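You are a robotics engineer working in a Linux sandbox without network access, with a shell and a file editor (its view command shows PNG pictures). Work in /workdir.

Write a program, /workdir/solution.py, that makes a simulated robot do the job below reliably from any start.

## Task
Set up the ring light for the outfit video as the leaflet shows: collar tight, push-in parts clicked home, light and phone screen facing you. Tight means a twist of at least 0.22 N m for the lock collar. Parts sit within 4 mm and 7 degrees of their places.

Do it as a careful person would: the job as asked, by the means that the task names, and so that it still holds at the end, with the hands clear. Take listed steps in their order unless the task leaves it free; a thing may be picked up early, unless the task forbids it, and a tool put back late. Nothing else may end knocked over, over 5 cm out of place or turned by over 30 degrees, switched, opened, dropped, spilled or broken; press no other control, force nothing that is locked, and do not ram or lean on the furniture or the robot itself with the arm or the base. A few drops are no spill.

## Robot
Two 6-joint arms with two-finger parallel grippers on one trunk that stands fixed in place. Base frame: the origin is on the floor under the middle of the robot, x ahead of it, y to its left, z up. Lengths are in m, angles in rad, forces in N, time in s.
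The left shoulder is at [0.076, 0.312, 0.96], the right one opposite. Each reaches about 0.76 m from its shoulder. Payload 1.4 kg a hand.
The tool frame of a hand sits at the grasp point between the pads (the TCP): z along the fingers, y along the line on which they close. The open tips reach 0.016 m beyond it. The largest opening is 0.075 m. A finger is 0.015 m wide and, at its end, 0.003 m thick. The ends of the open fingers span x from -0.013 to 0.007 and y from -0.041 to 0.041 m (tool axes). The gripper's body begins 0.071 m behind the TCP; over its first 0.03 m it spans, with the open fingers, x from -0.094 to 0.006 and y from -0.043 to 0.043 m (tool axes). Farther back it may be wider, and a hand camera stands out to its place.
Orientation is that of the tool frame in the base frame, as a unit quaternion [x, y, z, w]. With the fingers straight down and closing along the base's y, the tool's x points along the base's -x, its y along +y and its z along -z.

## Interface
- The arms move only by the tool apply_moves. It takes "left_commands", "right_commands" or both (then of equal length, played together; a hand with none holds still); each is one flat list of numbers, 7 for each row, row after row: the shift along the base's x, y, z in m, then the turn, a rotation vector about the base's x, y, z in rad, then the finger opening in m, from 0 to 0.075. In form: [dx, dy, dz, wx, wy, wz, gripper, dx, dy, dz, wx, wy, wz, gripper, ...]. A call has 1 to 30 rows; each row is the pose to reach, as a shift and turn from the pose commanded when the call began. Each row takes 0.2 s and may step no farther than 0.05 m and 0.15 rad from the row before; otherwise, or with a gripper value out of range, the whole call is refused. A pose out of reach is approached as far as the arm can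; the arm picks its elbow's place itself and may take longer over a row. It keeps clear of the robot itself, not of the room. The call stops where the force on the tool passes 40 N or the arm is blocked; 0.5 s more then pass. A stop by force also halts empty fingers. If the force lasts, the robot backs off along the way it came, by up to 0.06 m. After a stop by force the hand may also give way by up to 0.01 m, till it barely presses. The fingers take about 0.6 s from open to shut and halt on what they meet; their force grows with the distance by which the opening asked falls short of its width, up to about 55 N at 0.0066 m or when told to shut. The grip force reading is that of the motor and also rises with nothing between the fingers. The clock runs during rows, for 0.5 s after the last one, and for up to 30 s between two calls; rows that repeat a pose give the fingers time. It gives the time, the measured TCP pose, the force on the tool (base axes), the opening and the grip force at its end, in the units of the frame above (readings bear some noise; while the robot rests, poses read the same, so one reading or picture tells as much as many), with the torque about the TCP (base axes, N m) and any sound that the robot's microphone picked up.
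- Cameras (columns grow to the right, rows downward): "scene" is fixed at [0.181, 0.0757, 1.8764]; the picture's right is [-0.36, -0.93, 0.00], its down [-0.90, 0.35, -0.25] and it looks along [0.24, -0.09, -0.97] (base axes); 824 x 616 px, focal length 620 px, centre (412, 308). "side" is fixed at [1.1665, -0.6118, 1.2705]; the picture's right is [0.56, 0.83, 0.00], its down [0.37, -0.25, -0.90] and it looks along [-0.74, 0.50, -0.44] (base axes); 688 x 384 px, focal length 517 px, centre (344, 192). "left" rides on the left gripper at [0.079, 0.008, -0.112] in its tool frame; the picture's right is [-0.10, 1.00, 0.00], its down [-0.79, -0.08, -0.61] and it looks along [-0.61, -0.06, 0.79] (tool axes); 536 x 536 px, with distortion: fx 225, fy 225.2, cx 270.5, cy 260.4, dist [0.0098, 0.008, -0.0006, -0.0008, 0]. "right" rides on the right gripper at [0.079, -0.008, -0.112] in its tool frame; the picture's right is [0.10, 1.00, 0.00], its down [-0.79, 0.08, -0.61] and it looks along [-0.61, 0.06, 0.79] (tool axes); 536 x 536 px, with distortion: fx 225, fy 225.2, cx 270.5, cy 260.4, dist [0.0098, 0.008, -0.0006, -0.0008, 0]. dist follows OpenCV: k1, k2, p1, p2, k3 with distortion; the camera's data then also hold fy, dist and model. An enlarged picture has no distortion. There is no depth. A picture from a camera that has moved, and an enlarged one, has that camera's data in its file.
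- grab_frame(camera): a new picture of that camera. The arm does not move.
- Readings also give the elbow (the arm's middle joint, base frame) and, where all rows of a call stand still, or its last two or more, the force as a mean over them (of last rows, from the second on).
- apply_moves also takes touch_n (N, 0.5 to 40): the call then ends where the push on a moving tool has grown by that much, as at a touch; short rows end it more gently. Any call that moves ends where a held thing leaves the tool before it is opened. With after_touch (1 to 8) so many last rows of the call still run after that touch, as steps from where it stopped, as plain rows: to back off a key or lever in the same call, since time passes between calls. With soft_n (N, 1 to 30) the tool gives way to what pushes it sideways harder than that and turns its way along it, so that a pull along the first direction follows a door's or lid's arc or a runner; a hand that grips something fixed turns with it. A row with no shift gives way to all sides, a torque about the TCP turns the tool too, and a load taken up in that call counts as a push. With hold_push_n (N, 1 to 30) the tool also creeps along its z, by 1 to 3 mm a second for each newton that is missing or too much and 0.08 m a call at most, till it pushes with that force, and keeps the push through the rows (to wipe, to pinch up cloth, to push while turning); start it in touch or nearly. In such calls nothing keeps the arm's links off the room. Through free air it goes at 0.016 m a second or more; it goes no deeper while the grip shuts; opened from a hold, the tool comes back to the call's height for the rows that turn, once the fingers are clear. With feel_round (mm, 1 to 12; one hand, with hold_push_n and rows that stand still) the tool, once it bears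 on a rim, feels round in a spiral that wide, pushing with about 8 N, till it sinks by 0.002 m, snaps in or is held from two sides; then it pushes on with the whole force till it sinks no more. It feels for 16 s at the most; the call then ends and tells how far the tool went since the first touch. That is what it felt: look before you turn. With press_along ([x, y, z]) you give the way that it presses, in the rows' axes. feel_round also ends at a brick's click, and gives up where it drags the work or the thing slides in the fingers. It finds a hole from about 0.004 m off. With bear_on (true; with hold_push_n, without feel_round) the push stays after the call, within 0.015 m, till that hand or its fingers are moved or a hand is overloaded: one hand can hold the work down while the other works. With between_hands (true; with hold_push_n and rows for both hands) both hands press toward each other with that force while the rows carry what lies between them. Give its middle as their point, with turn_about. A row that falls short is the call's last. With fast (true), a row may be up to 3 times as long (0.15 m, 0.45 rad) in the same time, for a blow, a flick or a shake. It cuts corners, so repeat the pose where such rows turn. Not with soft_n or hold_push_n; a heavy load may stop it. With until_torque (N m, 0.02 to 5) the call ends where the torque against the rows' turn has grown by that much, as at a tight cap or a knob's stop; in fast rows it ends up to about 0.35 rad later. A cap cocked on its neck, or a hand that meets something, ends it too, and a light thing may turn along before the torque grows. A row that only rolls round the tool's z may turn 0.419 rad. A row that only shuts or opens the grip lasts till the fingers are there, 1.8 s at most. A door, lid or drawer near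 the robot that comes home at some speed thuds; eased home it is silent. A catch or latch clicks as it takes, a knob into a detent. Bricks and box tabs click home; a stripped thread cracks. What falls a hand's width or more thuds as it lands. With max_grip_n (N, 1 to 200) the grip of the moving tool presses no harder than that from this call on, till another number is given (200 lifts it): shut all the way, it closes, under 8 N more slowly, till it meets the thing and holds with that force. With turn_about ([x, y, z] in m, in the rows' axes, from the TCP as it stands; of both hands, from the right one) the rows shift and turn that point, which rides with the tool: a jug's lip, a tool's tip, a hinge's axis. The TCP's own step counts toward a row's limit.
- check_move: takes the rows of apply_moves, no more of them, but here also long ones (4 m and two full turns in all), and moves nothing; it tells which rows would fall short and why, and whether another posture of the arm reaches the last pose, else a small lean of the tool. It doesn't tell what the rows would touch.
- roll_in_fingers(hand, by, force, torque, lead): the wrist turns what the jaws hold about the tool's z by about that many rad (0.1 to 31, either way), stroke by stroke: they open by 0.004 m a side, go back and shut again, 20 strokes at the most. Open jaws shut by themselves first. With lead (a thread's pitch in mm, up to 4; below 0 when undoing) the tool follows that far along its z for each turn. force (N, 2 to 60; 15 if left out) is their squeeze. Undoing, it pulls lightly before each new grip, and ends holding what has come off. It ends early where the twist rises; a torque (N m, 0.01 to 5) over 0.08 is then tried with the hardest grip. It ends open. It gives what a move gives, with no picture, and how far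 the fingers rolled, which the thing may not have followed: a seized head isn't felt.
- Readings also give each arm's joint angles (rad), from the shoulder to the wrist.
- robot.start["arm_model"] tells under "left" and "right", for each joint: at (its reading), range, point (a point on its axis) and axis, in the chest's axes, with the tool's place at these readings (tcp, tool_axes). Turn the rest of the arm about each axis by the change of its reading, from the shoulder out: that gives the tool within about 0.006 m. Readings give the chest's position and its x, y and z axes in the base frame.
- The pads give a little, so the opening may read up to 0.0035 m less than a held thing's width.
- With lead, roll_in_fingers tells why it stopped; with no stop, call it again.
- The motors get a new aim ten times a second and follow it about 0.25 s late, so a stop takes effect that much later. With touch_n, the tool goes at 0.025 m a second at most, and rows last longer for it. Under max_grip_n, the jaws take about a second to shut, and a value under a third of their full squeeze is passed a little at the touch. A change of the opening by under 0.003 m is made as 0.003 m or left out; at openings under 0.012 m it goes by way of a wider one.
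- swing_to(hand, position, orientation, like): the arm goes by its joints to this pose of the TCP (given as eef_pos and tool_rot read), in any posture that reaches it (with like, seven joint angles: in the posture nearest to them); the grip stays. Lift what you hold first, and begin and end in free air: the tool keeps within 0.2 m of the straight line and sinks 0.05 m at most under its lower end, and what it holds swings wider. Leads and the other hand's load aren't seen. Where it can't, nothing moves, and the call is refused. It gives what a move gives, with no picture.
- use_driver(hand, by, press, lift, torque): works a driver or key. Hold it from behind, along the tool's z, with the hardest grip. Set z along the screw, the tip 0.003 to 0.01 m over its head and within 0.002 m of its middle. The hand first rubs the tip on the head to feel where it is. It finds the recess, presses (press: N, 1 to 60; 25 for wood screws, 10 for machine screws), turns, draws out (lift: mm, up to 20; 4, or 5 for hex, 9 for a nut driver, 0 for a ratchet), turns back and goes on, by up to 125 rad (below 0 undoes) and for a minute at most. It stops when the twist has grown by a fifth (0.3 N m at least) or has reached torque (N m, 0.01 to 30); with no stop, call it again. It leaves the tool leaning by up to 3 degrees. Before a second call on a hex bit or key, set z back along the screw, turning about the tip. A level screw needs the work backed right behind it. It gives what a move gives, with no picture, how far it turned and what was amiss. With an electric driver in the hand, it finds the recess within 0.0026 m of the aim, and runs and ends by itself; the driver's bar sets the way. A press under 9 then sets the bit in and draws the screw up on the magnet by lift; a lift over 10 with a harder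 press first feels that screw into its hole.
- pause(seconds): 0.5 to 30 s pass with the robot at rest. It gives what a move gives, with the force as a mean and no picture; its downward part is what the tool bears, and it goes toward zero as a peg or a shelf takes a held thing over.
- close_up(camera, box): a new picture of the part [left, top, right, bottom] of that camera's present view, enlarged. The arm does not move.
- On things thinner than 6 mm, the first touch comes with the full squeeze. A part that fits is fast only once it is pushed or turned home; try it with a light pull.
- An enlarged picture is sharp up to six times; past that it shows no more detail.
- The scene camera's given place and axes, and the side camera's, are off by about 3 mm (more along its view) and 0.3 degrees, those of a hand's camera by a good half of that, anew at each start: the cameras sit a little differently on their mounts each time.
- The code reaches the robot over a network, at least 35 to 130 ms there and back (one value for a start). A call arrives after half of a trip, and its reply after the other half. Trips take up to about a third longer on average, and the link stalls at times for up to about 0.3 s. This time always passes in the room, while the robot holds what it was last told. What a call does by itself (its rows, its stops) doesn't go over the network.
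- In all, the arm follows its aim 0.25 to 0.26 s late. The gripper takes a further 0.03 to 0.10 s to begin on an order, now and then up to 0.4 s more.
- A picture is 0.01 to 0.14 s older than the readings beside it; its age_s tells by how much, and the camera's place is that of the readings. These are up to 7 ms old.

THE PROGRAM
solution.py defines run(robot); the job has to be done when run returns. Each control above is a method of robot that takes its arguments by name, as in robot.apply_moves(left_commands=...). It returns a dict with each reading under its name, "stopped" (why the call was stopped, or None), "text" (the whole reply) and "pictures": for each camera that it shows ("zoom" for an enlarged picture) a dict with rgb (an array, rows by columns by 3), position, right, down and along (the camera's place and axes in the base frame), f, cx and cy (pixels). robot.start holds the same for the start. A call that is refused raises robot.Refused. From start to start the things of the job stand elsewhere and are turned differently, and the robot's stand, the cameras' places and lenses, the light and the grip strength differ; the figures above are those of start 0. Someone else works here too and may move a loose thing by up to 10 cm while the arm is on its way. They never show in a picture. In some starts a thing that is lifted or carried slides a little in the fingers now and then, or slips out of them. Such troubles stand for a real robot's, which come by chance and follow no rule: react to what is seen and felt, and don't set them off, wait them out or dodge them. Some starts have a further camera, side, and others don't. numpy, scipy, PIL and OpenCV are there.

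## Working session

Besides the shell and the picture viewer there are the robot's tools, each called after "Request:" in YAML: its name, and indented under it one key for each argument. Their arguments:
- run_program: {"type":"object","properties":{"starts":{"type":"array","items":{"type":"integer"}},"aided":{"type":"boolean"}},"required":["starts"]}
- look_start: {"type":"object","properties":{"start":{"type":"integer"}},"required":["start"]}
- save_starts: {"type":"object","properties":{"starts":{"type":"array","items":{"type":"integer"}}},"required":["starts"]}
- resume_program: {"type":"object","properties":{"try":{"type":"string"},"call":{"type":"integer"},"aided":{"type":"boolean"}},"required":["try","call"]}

Start 0 reads:
clock: 0.0
left_eef_pos: [0.318, 0.5347, 0.9539]
left_tool_rot: [-0.002, 1.0, 0.01, 0.005]
left_ft_force: [0.1, -0.1, -0.6]
left_ft_torque: [0.04, -0.03, 0.02]
left_width: 0.0749
left_grasp_force: 0.0
left_joint angles: [-0.658, 0.412, 0.0, 1.429, 1.281, 1.58, -0.653]
left_elbow: [0.1592, 0.3769, 1.2019]
right_eef_pos: [0.2692, -0.4526, 0.9969]
right_tool_rot: [0.004, 1.0, -0.005, 0.0]
right_ft_force: [1.2, -0.1, 0.9]
right_ft_torque: [0.02, -0.01, 0.0]
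right_width: 0.0749
right_grasp_force: 0.0
right_joint angles: [-0.538, 0.086, 0.0, 1.67, 1.381, 1.58, -0.532]
right_elbow: [0.096, -0.3221, 1.2228]
chest position: [0.0, -0.0, 0.9601]
chest axes: [[1.0, -0.0002, 0.0], [0.0002, 1.0, 0.0], [0.0, 0.0, 1.0]]
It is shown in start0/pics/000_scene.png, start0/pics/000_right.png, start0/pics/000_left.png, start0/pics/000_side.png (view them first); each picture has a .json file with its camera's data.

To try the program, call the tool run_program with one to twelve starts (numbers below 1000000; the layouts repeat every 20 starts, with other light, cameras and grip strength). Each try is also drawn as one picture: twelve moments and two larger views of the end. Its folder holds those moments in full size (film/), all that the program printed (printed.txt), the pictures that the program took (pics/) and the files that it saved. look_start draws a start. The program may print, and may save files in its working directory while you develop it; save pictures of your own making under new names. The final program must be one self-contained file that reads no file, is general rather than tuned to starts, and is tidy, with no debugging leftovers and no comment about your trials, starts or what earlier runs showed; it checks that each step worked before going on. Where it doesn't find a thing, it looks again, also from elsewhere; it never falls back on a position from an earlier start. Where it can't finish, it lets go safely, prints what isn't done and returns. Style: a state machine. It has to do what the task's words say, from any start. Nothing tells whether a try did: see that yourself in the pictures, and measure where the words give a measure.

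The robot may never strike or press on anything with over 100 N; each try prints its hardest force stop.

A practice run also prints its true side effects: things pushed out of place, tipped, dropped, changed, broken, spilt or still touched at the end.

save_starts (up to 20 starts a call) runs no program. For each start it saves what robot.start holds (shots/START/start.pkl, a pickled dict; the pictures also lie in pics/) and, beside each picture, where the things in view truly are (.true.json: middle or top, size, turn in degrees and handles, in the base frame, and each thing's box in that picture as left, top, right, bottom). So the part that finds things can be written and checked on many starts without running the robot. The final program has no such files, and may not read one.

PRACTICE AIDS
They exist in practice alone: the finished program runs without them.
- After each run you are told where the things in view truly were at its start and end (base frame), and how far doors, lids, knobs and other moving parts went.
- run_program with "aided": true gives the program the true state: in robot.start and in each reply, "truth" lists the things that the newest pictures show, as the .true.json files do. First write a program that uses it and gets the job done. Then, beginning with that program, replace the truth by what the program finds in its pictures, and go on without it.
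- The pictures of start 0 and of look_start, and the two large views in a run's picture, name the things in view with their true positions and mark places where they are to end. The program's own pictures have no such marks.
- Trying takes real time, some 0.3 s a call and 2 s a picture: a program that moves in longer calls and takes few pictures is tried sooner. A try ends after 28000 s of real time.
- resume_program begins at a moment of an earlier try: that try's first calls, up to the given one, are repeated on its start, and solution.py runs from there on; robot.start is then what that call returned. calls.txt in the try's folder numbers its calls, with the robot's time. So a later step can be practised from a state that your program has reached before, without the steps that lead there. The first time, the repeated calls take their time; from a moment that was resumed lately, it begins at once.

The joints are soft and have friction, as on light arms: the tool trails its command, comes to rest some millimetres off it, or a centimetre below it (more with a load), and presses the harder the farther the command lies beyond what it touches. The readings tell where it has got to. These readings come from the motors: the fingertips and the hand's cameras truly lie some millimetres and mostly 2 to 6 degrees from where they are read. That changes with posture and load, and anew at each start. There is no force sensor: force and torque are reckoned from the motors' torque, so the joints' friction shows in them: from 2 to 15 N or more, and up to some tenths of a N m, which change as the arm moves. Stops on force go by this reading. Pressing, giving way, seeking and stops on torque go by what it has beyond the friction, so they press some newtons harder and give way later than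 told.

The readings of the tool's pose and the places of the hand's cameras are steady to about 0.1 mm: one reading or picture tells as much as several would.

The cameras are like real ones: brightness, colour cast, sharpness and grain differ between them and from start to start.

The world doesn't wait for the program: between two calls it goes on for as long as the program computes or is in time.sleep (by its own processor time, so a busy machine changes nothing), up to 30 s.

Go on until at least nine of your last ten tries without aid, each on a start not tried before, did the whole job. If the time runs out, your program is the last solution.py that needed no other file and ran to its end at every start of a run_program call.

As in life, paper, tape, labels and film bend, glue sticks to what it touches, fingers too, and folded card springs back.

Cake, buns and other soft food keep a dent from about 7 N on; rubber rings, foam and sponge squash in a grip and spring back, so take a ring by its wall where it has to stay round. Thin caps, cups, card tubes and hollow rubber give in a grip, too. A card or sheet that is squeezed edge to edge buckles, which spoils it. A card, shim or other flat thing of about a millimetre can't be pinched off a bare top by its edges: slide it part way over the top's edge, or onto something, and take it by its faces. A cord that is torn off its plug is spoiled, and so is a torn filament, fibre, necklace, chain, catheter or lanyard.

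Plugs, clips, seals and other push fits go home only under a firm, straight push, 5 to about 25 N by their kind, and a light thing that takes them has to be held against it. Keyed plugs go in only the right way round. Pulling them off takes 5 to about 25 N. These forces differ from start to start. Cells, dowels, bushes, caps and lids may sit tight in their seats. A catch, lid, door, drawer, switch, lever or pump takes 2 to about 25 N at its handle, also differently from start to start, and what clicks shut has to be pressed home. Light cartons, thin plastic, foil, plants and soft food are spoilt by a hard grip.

```bash
cd /workdir; ls -laR . | head -50; cat start0/pics/*.json; nproc; free -g; python3 -V
```

```text
.:
total 16
drwxr-xr-x  4 agent agent 4096 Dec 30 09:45 .
drwxr-xr-x 22 root  root  4096 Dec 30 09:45 ..
drwxr-xr-x  2 agent agent 4096 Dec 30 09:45 pics
drwxr-xr-x  3 agent agent 4096 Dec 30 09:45 start0

./pics:
total 8
drwxr-xr-x 2 agent agent 4096 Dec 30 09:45 .
drwxr-xr-x 4 agent agent 4096 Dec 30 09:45 ..

./start0:
total 12
drwxr-xr-x 3 agent agent 4096 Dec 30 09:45 .
drwxr-xr-x 4 agent agent 4096 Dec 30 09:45 ..
drwxr-xr-x 2 agent agent 4096 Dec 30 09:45 pics

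./start0/pics:
total 2112
drwxr-xr-x 2 agent agent   4096 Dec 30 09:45 .
drwxr-xr-x 3 agent agent   4096 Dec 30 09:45 ..
-rw-r--r-- 1 agent agent    275 Jan  1  1970 000_left.json
-rw-r--r-- 1 agent agent 467595 Jan  1  1970 000_left.png
-rw-r--r-- 1 agent agent    278 Jan  1  1970 000_right.json
-rw-r--r-- 1 agent agent 450462 Jan  1  1970 000_right.png
-rw-r--r-- 1 agent agent    197 Jan  1  1970 000_scene.json
-rw-r--r-- 1 agent agent 783125 Jan  1  1970 000_scene.png
-rw-r--r-- 1 agent agent    197 Jan  1  1970 000_side.json
-rw-r--r-- 1 agent agent 428691 Jan  1  1970 000_side.png
{"position": [0.2379, 0.5405, 1.0658], "right": [0.0933, 0.9954, 0.02], "down": [0.7811, -0.0856, 0.6186], "along": [0.6175, -0.0421, -0.7855], "f": 225.0, "cx": 270.5, "cy": 260.4, "fy": 225.2, "dist": [0.0098, 0.008, -0.0006, -0.0008, 0], "model": "radial", "age_s": 0.037}{"position": [0.1916, -0.4594, 1.1098], "right": [-0.0916, 0.9958, -0.0103], "down": [0.7877, 0.0787, 0.6111], "along": [0.6094, 0.0479, -0.7915], "f": 225.0, "cx": 270.5, "cy": 260.4, "fy": 225.2, "dist": [0.0098, 0.008, -0.0006, -0.0008, 0], "model": "radial", "age_s": 0.035}{"position": [0.181, 0.0757, 1.8764], "right": [-0.3571, -0.9341, 0.0], "down": [-0.9038, 0.3455, -0.2526], "along": [0.236, -0.0902, -0.9676], "f": 620.5, "cx": 412.0, "cy": 308.0, "age_s": 0.041}{"position": [1.1665, -0.6118, 1.2705], "right": [0.5595, 0.8288, 0.0], "down": [0.3674, -0.248, -0.8964], "along": [-0.7429, 0.5016, -0.4433], "f": 517.3, "cx": 344.0, "cy": 192.0, "age_s": 0.036}2
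               total        used        free      shared  buff/cache   available
Mem:               3           0           3           0           0           3
Swap:              0           0           0
Python 3.13.15
```

View /workdir/start0/pics/000_scene.png

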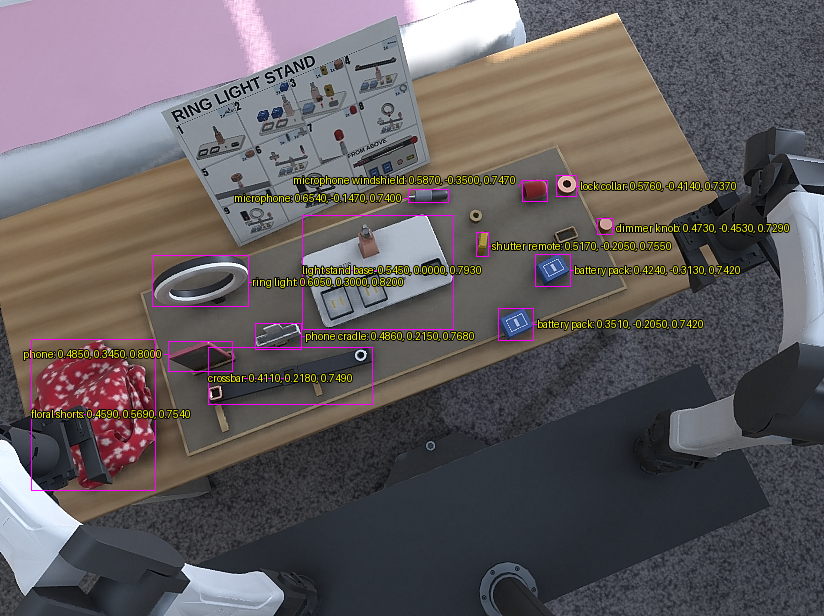

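View /workdir/start0/pics/000_side.png

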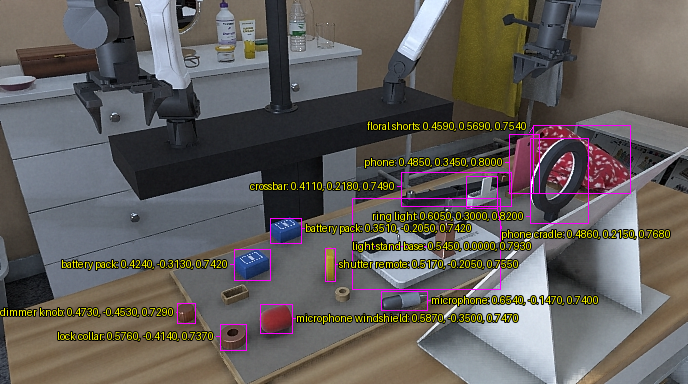

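View /workdir/start0/pics/000_left.png

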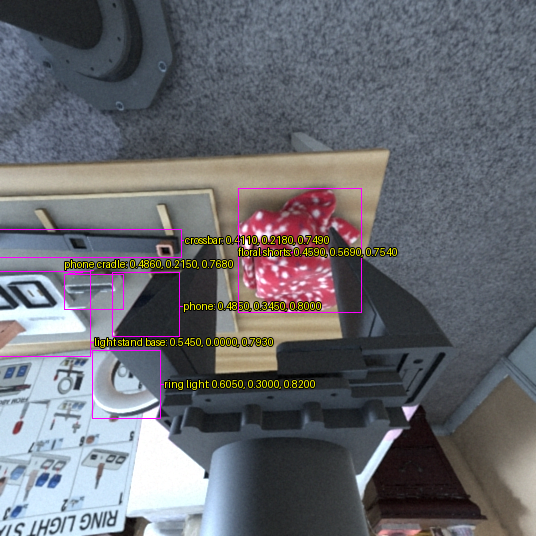

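View /workdir/start0/pics/000_right.png

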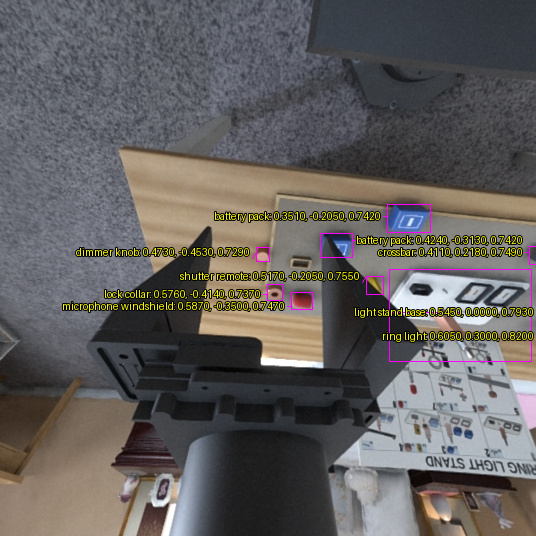

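Request:
save_starts:
  starts: [0,1,2,3,4,5,6,7,8,9,10,11,12,13,14,15,16,17,18,19]

```text
shots/0: start.pkl, pics/000_scene.true.json, pics/000_right.true.json, pics/000_left.true.json, pics/000_side.true.json
shots/1: start.pkl, pics/000_scene.true.json, pics/000_right.true.json, pics/000_left.true.json, pics/000_side.true.json
shots/2: start.pkl, pics/000_scene.true.json, pics/000_right.true.json, pics/000_left.true.json, pics/000_side.true.json
shots/3: start.pkl, pics/000_scene.true.json, pics/000_right.true.json, pics/000_left.true.json, pics/000_side.true.json
shots/4: start.pkl, pics/000_scene.true.json, pics/000_right.true.json, pics/000_left.true.json, pics/000_side.true.json
shots/5: start.pkl, pics/000_scene.true.json, pics/000_right.true.json, pics/000_left.true.json, pics/000_side.true.json
shots/6: start.pkl, pics/000_scene.true.json, pics/000_right.true.json, pics/000_left.true.json, pics/000_side.true.json
shots/7: start.pkl, pics/000_scene.true.json, pics/000_right.true.json, pics/000_left.true.json, pics/000_side.true.json
shots/8: start.pkl, pics/000_scene.true.json, pics/000_right.true.json, pics/000_left.true.json, pics/000_side.true.json
shots/9: start.pkl, pics/000_scene.true.json, pics/000_right.true.json, pics/000_left.true.json, pics/000_side.true.json
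shots/10: start.pkl, pics/000_scene.true.json, pics/000_right.true.json, pics/000_left.true.json, pics/000_side.true.json
shots/11: start.pkl, pics/000_scene.true.json, pics/000_right.true.json, pics/000_left.true.json, pics/000_side.true.json
shots/12: start.pkl, pics/000_scene.true.json, pics/000_right.true.json, pics/000_left.true.json, pics/000_side.true.json
shots/13: start.pkl, pics/000_scene.true.json, pics/000_right.true.json, pics/000_left.true.json, pics/000_side.true.json
shots/14: start.pkl, pics/000_scene.true.json, pics/000_right.true.json, pics/000_left.true.json, pics/000_side.true.json
shots/15: start.pkl, pics/000_scene.true.json, pics/000_right.true.json, pics/000_left.true.json, pics/000_side.true.json
shots/16: start.pkl, pics/000_scene.true.json, pics/000_right.true.json, pics/000_left.true.json, pics/000_side.true.json
shots/17: start.pkl, pics/000_scene.true.json, pics/000_right.true.json, pics/000_left.true.json, pics/000_side.true.json
shots/18: start.pkl, pics/000_scene.true.json, pics/000_right.true.json, pics/000_left.true.json, pics/000_side.true.json
shots/19: start.pkl, pics/000_scene.true.json, pics/000_right.true.json, pics/000_left.true.json, pics/000_side.true.json
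```

```bash
cd /workdir; cat > solution.py <<'E'
import numpy as np, pickle
from PIL import Image
def run(robot):
    s=robot.start
    print({k:v for k,v in s.items() if k!='pictures'})
    i=0
    for box in ([150,10,440,250],[160,70,270,180],[230,40,340,150],[300,10,420,130],[190,140,300,250],[260,110,370,220],[330,80,440,190],[295,200,465,335],[140,240,310,410],[460,160,630,345],[200,320,380,440]):
        r=robot.close_up(camera='scene',box=box)
        Image.fromarray(r['pictures']['zoom']['rgb']).save(f'z{i}.png'); i+=1
        print({k:v for k,v in r['pictures']['zoom'].items() if k!='rgb'}, r['pictures']['zoom']['rgb'].shape, r.get('clock'))
    print({k:v for k,v in r.items() if k!='pictures'})
E
```

```text
(no output)
```

Request:
run_program:
  starts: [0]
  aided: true

```text
start 0: the program ran to its end; ended at 4 s after 11 calls; force stops 0; side effects: none; picture: runs/002_start0/film.png
truly, at the start (base frame, m): light stand base middle [0.545, 0.0, 0.793], turned -90.0 degrees; shutter remote middle [0.517, -0.205, 0.755], turned 151.0 degrees; crossbar middle [0.411, 0.218, 0.749], turned -97.0 degrees; phone middle [0.485, 0.345, 0.8], turned -90.0 degrees; battery pack middle [0.351, -0.205, 0.742], turned -176.0 degrees; battery pack middle [0.424, -0.313, 0.742], turned 6.0 degrees; dimmer knob middle [0.473, -0.453, 0.729], turned 111.0 degrees; lock collar middle [0.576, -0.414, 0.737], turned 168.0 degrees; ring light middle [0.605, 0.3, 0.82], turned -90.0 degrees; phone cradle middle [0.486, 0.215, 0.768], turned -90.0 degrees; microphone middle [0.654, -0.147, 0.74], turned -107.0 degrees; microphone windshield middle [0.587, -0.35, 0.747], turned -20.0 degrees; floral shorts middle [0.459, 0.569, 0.754], its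 own corners (two of the hem, then the upper outer ends) [[0.449, 0.523, 0.721], [0.578, 0.532, 0.721], [0.578, 0.636, 0.725], [0.429, 0.662, 0.722]], the middle of its top edge [0.535, 0.589, 0.721], 18% lying open
truly, at the end (base frame, m): light stand base middle [0.545, 0.0, 0.793], turned -90.0 degrees; shutter remote middle [0.517, -0.205, 0.755], turned 151.0 degrees; crossbar middle [0.411, 0.218, 0.749], turned -97.0 degrees; phone middle [0.485, 0.345, 0.8], turned -90.0 degrees; battery pack middle [0.351, -0.205, 0.742], turned -176.0 degrees; battery pack middle [0.424, -0.313, 0.742], turned 6.0 degrees; dimmer knob middle [0.473, -0.453, 0.729], turned 111.0 degrees; lock collar middle [0.576, -0.414, 0.737], turned 168.0 degrees; ring light middle [0.605, 0.3, 0.82], turned -90.0 degrees; phone cradle middle [0.486, 0.215, 0.768], turned -90.0 degrees; microphone middle [0.654, -0.147, 0.74], turned -107.0 degrees; microphone windshield middle [0.587, -0.35, 0.747], turned -20.0 degrees; floral shorts middle [0.459, 0.569, 0.754], its own corners (two of the hem, then the upper outer ends) [[0.449, 0.523, 0.721], [0.578, 0.532, 0.721], [0.578, 0.636, 0.725], [0.429, 0.662, 0.722]], the middle of its top edge [0.535, 0.589, 0.721], 18% lying open
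.8, 'age_s': 0.046} (616, 824, 3) None
{'position': array([0.181 , 0.0757, 1.8764]), 'right': array([-0.3571, -0.9341,  0.    ]), 'down': array([-0.9038,  0.3455, -0.2526]), 'along': array([ 0.236 , -0.0902, -0.9676]), 'f': 2840.7, 'cx': 970.5, 'cy': -21.6, 'age_s': 0.044} (616, 824, 3) None
{'stopped': None, 'text': '4.58 times; it has an f, cx and cy of its own', '4.58 times; it has an f, cx and cy of its own': '', 'truth': [{'name': 'light stand base', 'centre': [0.545, 0.0, 0.793], 'size': [0.26, 0.15, 0.129], 'yaw': -90.0, 'tilt': 0, 'foot_top_z': [0.729, 0.858]}, {'name': 'shutter remote', 'centre': [0.517, -0.205, 0.755], 'size': [0.032, 0.014, 0.052], 'yaw': 151.0, 'tilt': 0, 'foot_top_z': [0.729, 0.781]}, {'name': 'crossbar', 'centre': [0.411, 0.218, 0.749], 'size': [0.302, 0.032, 0.026], 'yaw': -97.0, 'tilt': 3, 'foot_top_z': [0.729, 0.768]}, {'name': 'phone', 'centre': [0.485, 0.345, 0.8], 'size': [0.07, 0.008, 0.142], 'yaw': -90.0, 'tilt': 0, 'foot_top_z': [0.729, 0.871]}, {'name': 'battery pack', 'centre': [0.351, -0.205, 0.742], 'size': [0.04, 0.05, 0.027], 'yaw': -176.0, 'tilt': 0, 'foot_top_z': [0.729, 0.756]}, {'name': 'battery pack', 'centre': [0.424, -0.313, 0.742], 'size': [0.04, 0.05, 0.027], 'yaw': 6.0, 'tilt': 0, 'foot_top_z': [0.729, 0.756]}, {'name': 'dimmer knob', 'centre': [0.473, -0.453, 0.729], 'size': [0.026, 0.026, 0.019], 'yaw': 111.0, 'tilt': 0, 'foot_top_z': [0.72, 0.739]}, {'name': 'lock collar', 'centre': [0.576, -0.414, 0.737], 'size': [0.038, 0.038, 0.016], 'yaw': 168.0, 'tilt': 0, 'foot_top_z': [0.729, 0.745]}, {'name': 'ring light', 'centre': [0.605, 0.3, 0.82], 'size': [0.16, 0.023, 0.183], 'yaw': -90.0, 'tilt': 0, 'foot_top_z': [0.729, 0.912]}, {'name': 'phone cradle', 'centre': [0.486, 0.215, 0.768], 'size': [0.079, 0.018, 0.078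], 'yaw': -90.0, 'tilt': 0, 'foot_top_z': [0.729, 0.807]}, {'name': 'microphone', 'centre': [0.654, -0.147, 0.74], 'size': [0.022, 0.022, 0.078], 'yaw': -107.0, 'tilt': 90, 'foot_top_z': [0.729, 0.751]}, {'name': 'microphone windshield', 'centre': [0.587, -0.35, 0.747], 'size': [0.036, 0.036, 0.044], 'yaw': -20.0, 'tilt': 90, 'foot_top_z': [0.729, 0.765]}, {'name': 'floral shorts', 'centre': [0.459, 0.569, 0.754], 'corners': [[0.608, 0.531, 0.722], [0.583, 0.65, 0.723], [0.354, 0.624, 0.721], [0.385, 0.476, 0.754]], 'top_z': 0.835, 'own_corners': [[0.449, 0.523, 0.721], [0.578, 0.532, 0.721], [0.578, 0.636, 0.725], [0.429, 0.662, 0.722]], 'lies_open': 0.18, 'neck': [0.535, 0.589, 0.721]}]}
```

```bash
cd /workdir; ls . runs runs/* runs/*/pics; head -c 5000 runs/002_start0/printed.txt
```

```text
.:
pics
runs
shots
solution.py
start0

runs:
002_start0

runs/002_start0:
calls.txt
film
film.png
pics
printed.txt
solution.py
z0.png
z1.png
z10.png
z2.png
z3.png
z4.png
z5.png
z6.png
z7.png
z8.png
z9.png

runs/002_start0/pics:
000_left.json
000_left.png
000_right.json
000_right.png
000_scene.json
000_scene.png
000_side.json
000_side.png
001_zoom.json
001_zoom.png
002_zoom.json
002_zoom.png
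003_zoom.json
003_zoom.png
004_zoom.json
004_zoom.png
005_zoom.json
005_zoom.png
006_zoom.json
006_zoom.png
007_zoom.json
007_zoom.png
008_zoom.json
008_zoom.png
009_zoom.json
009_zoom.png
010_zoom.json
010_zoom.png
011_zoom.json
011_zoom.png
{'stopped': None, 'text': 'clock: 0.0\nleft_eef_pos: [0.318, 0.5347, 0.9539]\nleft_tool_rot: [-0.002, 1.0, 0.01, 0.005]\nleft_ft_force: [0.1, -0.1, -0.6]\nleft_ft_torque: [0.04, -0.03, 0.02]\nleft_width: 0.0749\nleft_grasp_force: 0.0\nleft_joint angles: [-0.658, 0.412, 0.0, 1.429, 1.281, 1.58, -0.653]\nleft_elbow: [0.1592, 0.3769, 1.2019]\nright_eef_pos: [0.2692, -0.4526, 0.9969]\nright_tool_rot: [0.004, 1.0, -0.005, 0.0]\nright_ft_force: [1.2, -0.1, 0.9]\nright_ft_torque: [0.02, -0.01, 0.0]\nright_width: 0.0749\nright_grasp_force: 0.0\nright_joint angles: [-0.538, 0.086, 0.0, 1.67, 1.381, 1.58, -0.532]\nright_elbow: [0.096, -0.3221, 1.2228]\nchest position: [0.0, -0.0, 0.9601]\nchest axes: [[1.0, -0.0002, 0.0], [0.0002, 1.0, 0.0], [0.0, 0.0, 1.0]]', 'clock': 0.0, 'left_eef_pos': [0.318, 0.5347, 0.9539], 'left_tool_rot': [-0.002, 1.0, 0.01, 0.005], 'left_ft_force': [0.1, -0.1, -0.6], 'left_ft_torque': [0.04, -0.03, 0.02], 'left_width': 0.0749, 'left_grasp_force': 0.0, 'left_joint angles': [-0.658, 0.412, 0.0, 1.429, 1.281, 1.58, -0.653], 'left_elbow': [0.1592, 0.3769, 1.2019], 'right_eef_pos': [0.2692, -0.4526, 0.9969], 'right_tool_rot': [0.004, 1.0, -0.005, 0.0], 'right_ft_force': [1.2, -0.1, 0.9], 'right_ft_torque': [0.02, -0.01, 0.0], 'right_width': 0.0749, 'right_grasp_force': 0.0, 'right_joint angles': [-0.538, 0.086, 0.0, 1.67, 1.381, 1.58, -0.532], 'right_elbow': [0.096, -0.3221, 1.2228], 'chest position': [0.0, -0.0, 0.9601], 'chest axes': [[1.0, -0.0002, 0.0], [0.0002, 1.0, 0.0], [0.0, 0.0, 1.0]], 'truth': [{'name': 'light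 stand base', 'centre': [0.545, 0.0, 0.793], 'size': [0.26, 0.15, 0.129], 'yaw': -90.0, 'tilt': 0, 'foot_top_z': [0.729, 0.858]}, {'name': 'shutter remote', 'centre': [0.517, -0.205, 0.755], 'size': [0.032, 0.014, 0.052], 'yaw': 151.0, 'tilt': 0, 'foot_top_z': [0.729, 0.781]}, {'name': 'crossbar', 'centre': [0.411, 0.218, 0.749], 'size': [0.302, 0.032, 0.026], 'yaw': -97.0, 'tilt': 3, 'foot_top_z': [0.729, 0.768]}, {'name': 'phone', 'centre': [0.485, 0.345, 0.8], 'size': [0.07, 0.008, 0.142], 'yaw': -90.0, 'tilt': 0, 'foot_top_z': [0.729, 0.871]}, {'name': 'battery pack', 'centre': [0.351, -0.205, 0.742], 'size': [0.04, 0.05, 0.027], 'yaw': -176.0, 'tilt': 0, 'foot_top_z': [0.729, 0.756]}, {'name': 'battery pack', 'centre': [0.424, -0.313, 0.742], 'size': [0.04, 0.05, 0.027], 'yaw': 6.0, 'tilt': 0, 'foot_top_z': [0.729, 0.756]}, {'name': 'dimmer knob', 'centre': [0.473, -0.453, 0.729], 'size': [0.026, 0.026, 0.019], 'yaw': 111.0, 'tilt': 0, 'foot_top_z': [0.72, 0.739]}, {'name': 'lock collar', 'centre': [0.576, -0.414, 0.737], 'size': [0.038, 0.038, 0.016], 'yaw': 168.0, 'tilt': 0, 'foot_top_z': [0.729, 0.745]}, {'name': 'ring light', 'centre': [0.605, 0.3, 0.82], 'size': [0.16, 0.023, 0.183], 'yaw': -90.0, 'tilt': 0, 'foot_top_z': [0.729, 0.912]}, {'name': 'phone cradle', 'centre': [0.486, 0.215, 0.768], 'size': [0.079, 0.018, 0.078], 'yaw': -90.0, 'tilt': 0, 'foot_top_z': [0.729, 0.807]}, {'name': 'microphone', 'centre': [0.654, -0.147, 0.74], 'size': [0.022, 0.022, 0.078], 'yaw': -107.0, 'tilt': 90, 'foot_top_z': [0.729, 0.751]}, {'name': 'microphone windshield', 'centre': [0.587, -0.35, 0.747], 'size': [0.036, 0.036, 0.044], 'yaw': -20.0, 'tilt': 90, 'foot_top_z': [0.729, 0.765]}, {'name': 'floral shorts', 'centre': [0.459, 0.569, 0.754], 'corners': [[0.608, 0.531, 0.722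], [0.583, 0.65, 0.723], [0.354, 0.624, 0.721], [0.385, 0.476, 0.754]], 'top_z': 0.835, 'own_corners': [[0.449, 0.523, 0.721], [0.578, 0.532, 0.721], [0.578, 0.636, 0.725], [0.429, 0.662, 0.722]], 'lies_open': 0.18, 'neck': [0.535, 0.589, 0.721]}], 'arm_model': {'left': {'at': [-0.65712, 0.4112, 0.0, 1.42855, 1.28194, 1.57917, -0.65293], 'range': [[-2.58309, 3.01942], [-1.53589, 2.05949], [0.0, 0.0], [0.03491, 3.05433], [-1.53589, 1.53589], [0.03491, 3.10669], [-2.05949, 2.05949]], 'point': [[0.06, 0.3, -0.0409], [0.0758, 0.3122, 0.0], [0.0758, 0.3122, 0.0], [0.1594, 0.3767, 0.242], [0.359, 0.5307, 0.2347], [0.3914, 0.5557, 0.1615], [0.3605, 0.5323, 0.1255]], 'axis': [[0.0, 0.0, -1.0], [-0.6109, 0.7917, 0.0], [0.0, 0.0, 0.0], [-0.6109, 0.7917, 0.0], [-0.6109, 0.7917, 0.0], [0.7916, 0.6108, 0.0199], [-0.0107, -0.0188, 0.9998]], 'slides': [False, False, False, False, False, False, False], 'tcp': [0.3179, 0.5345, -0.006], 'tool_axes': [[-0.9999, -0.0042, -0.0107], [-0.0044, 0.9998, 0.0188], [0.0107, 0.0188, -0.9998]]}, 'right': {'at': [-0.53791, 0.08552, 0.0, 1.66976, 1.3809, 1.57987, -0.53198], 'range': [[-2.58309, 3.01942], [-1.53589, 2.05949], [0.0, 0.0], [0.03491, 3.05433], [-1.53589, 1.53589], [0.03491, 3.10669], [-2.05949, 2.05949]], 'point': [[0.06, -0.3, -0.0409], [0.0772, -0.3102, 0.0], [0.0772, -0.3102, 0.0], [0.0966, -0.3218, 0.263], [0.3128, -0.4508, 0.2771], [0.3471, -0.4713, 0.2033], [0.3132, -0.4514, 0.1678]], 'axis': [[0.0, 0.0, 1.0], [0.5124, 0.8588, 0.0], [0.0, 0.0, 0.0], [0.5124, 0.8588, 0.0], [0.5124, 0.8588, 0.0], [-0.8588, 0.5123, -0.0055], [0.0, -0.0106, -0.9999]], 'slides': [False, False, F
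```

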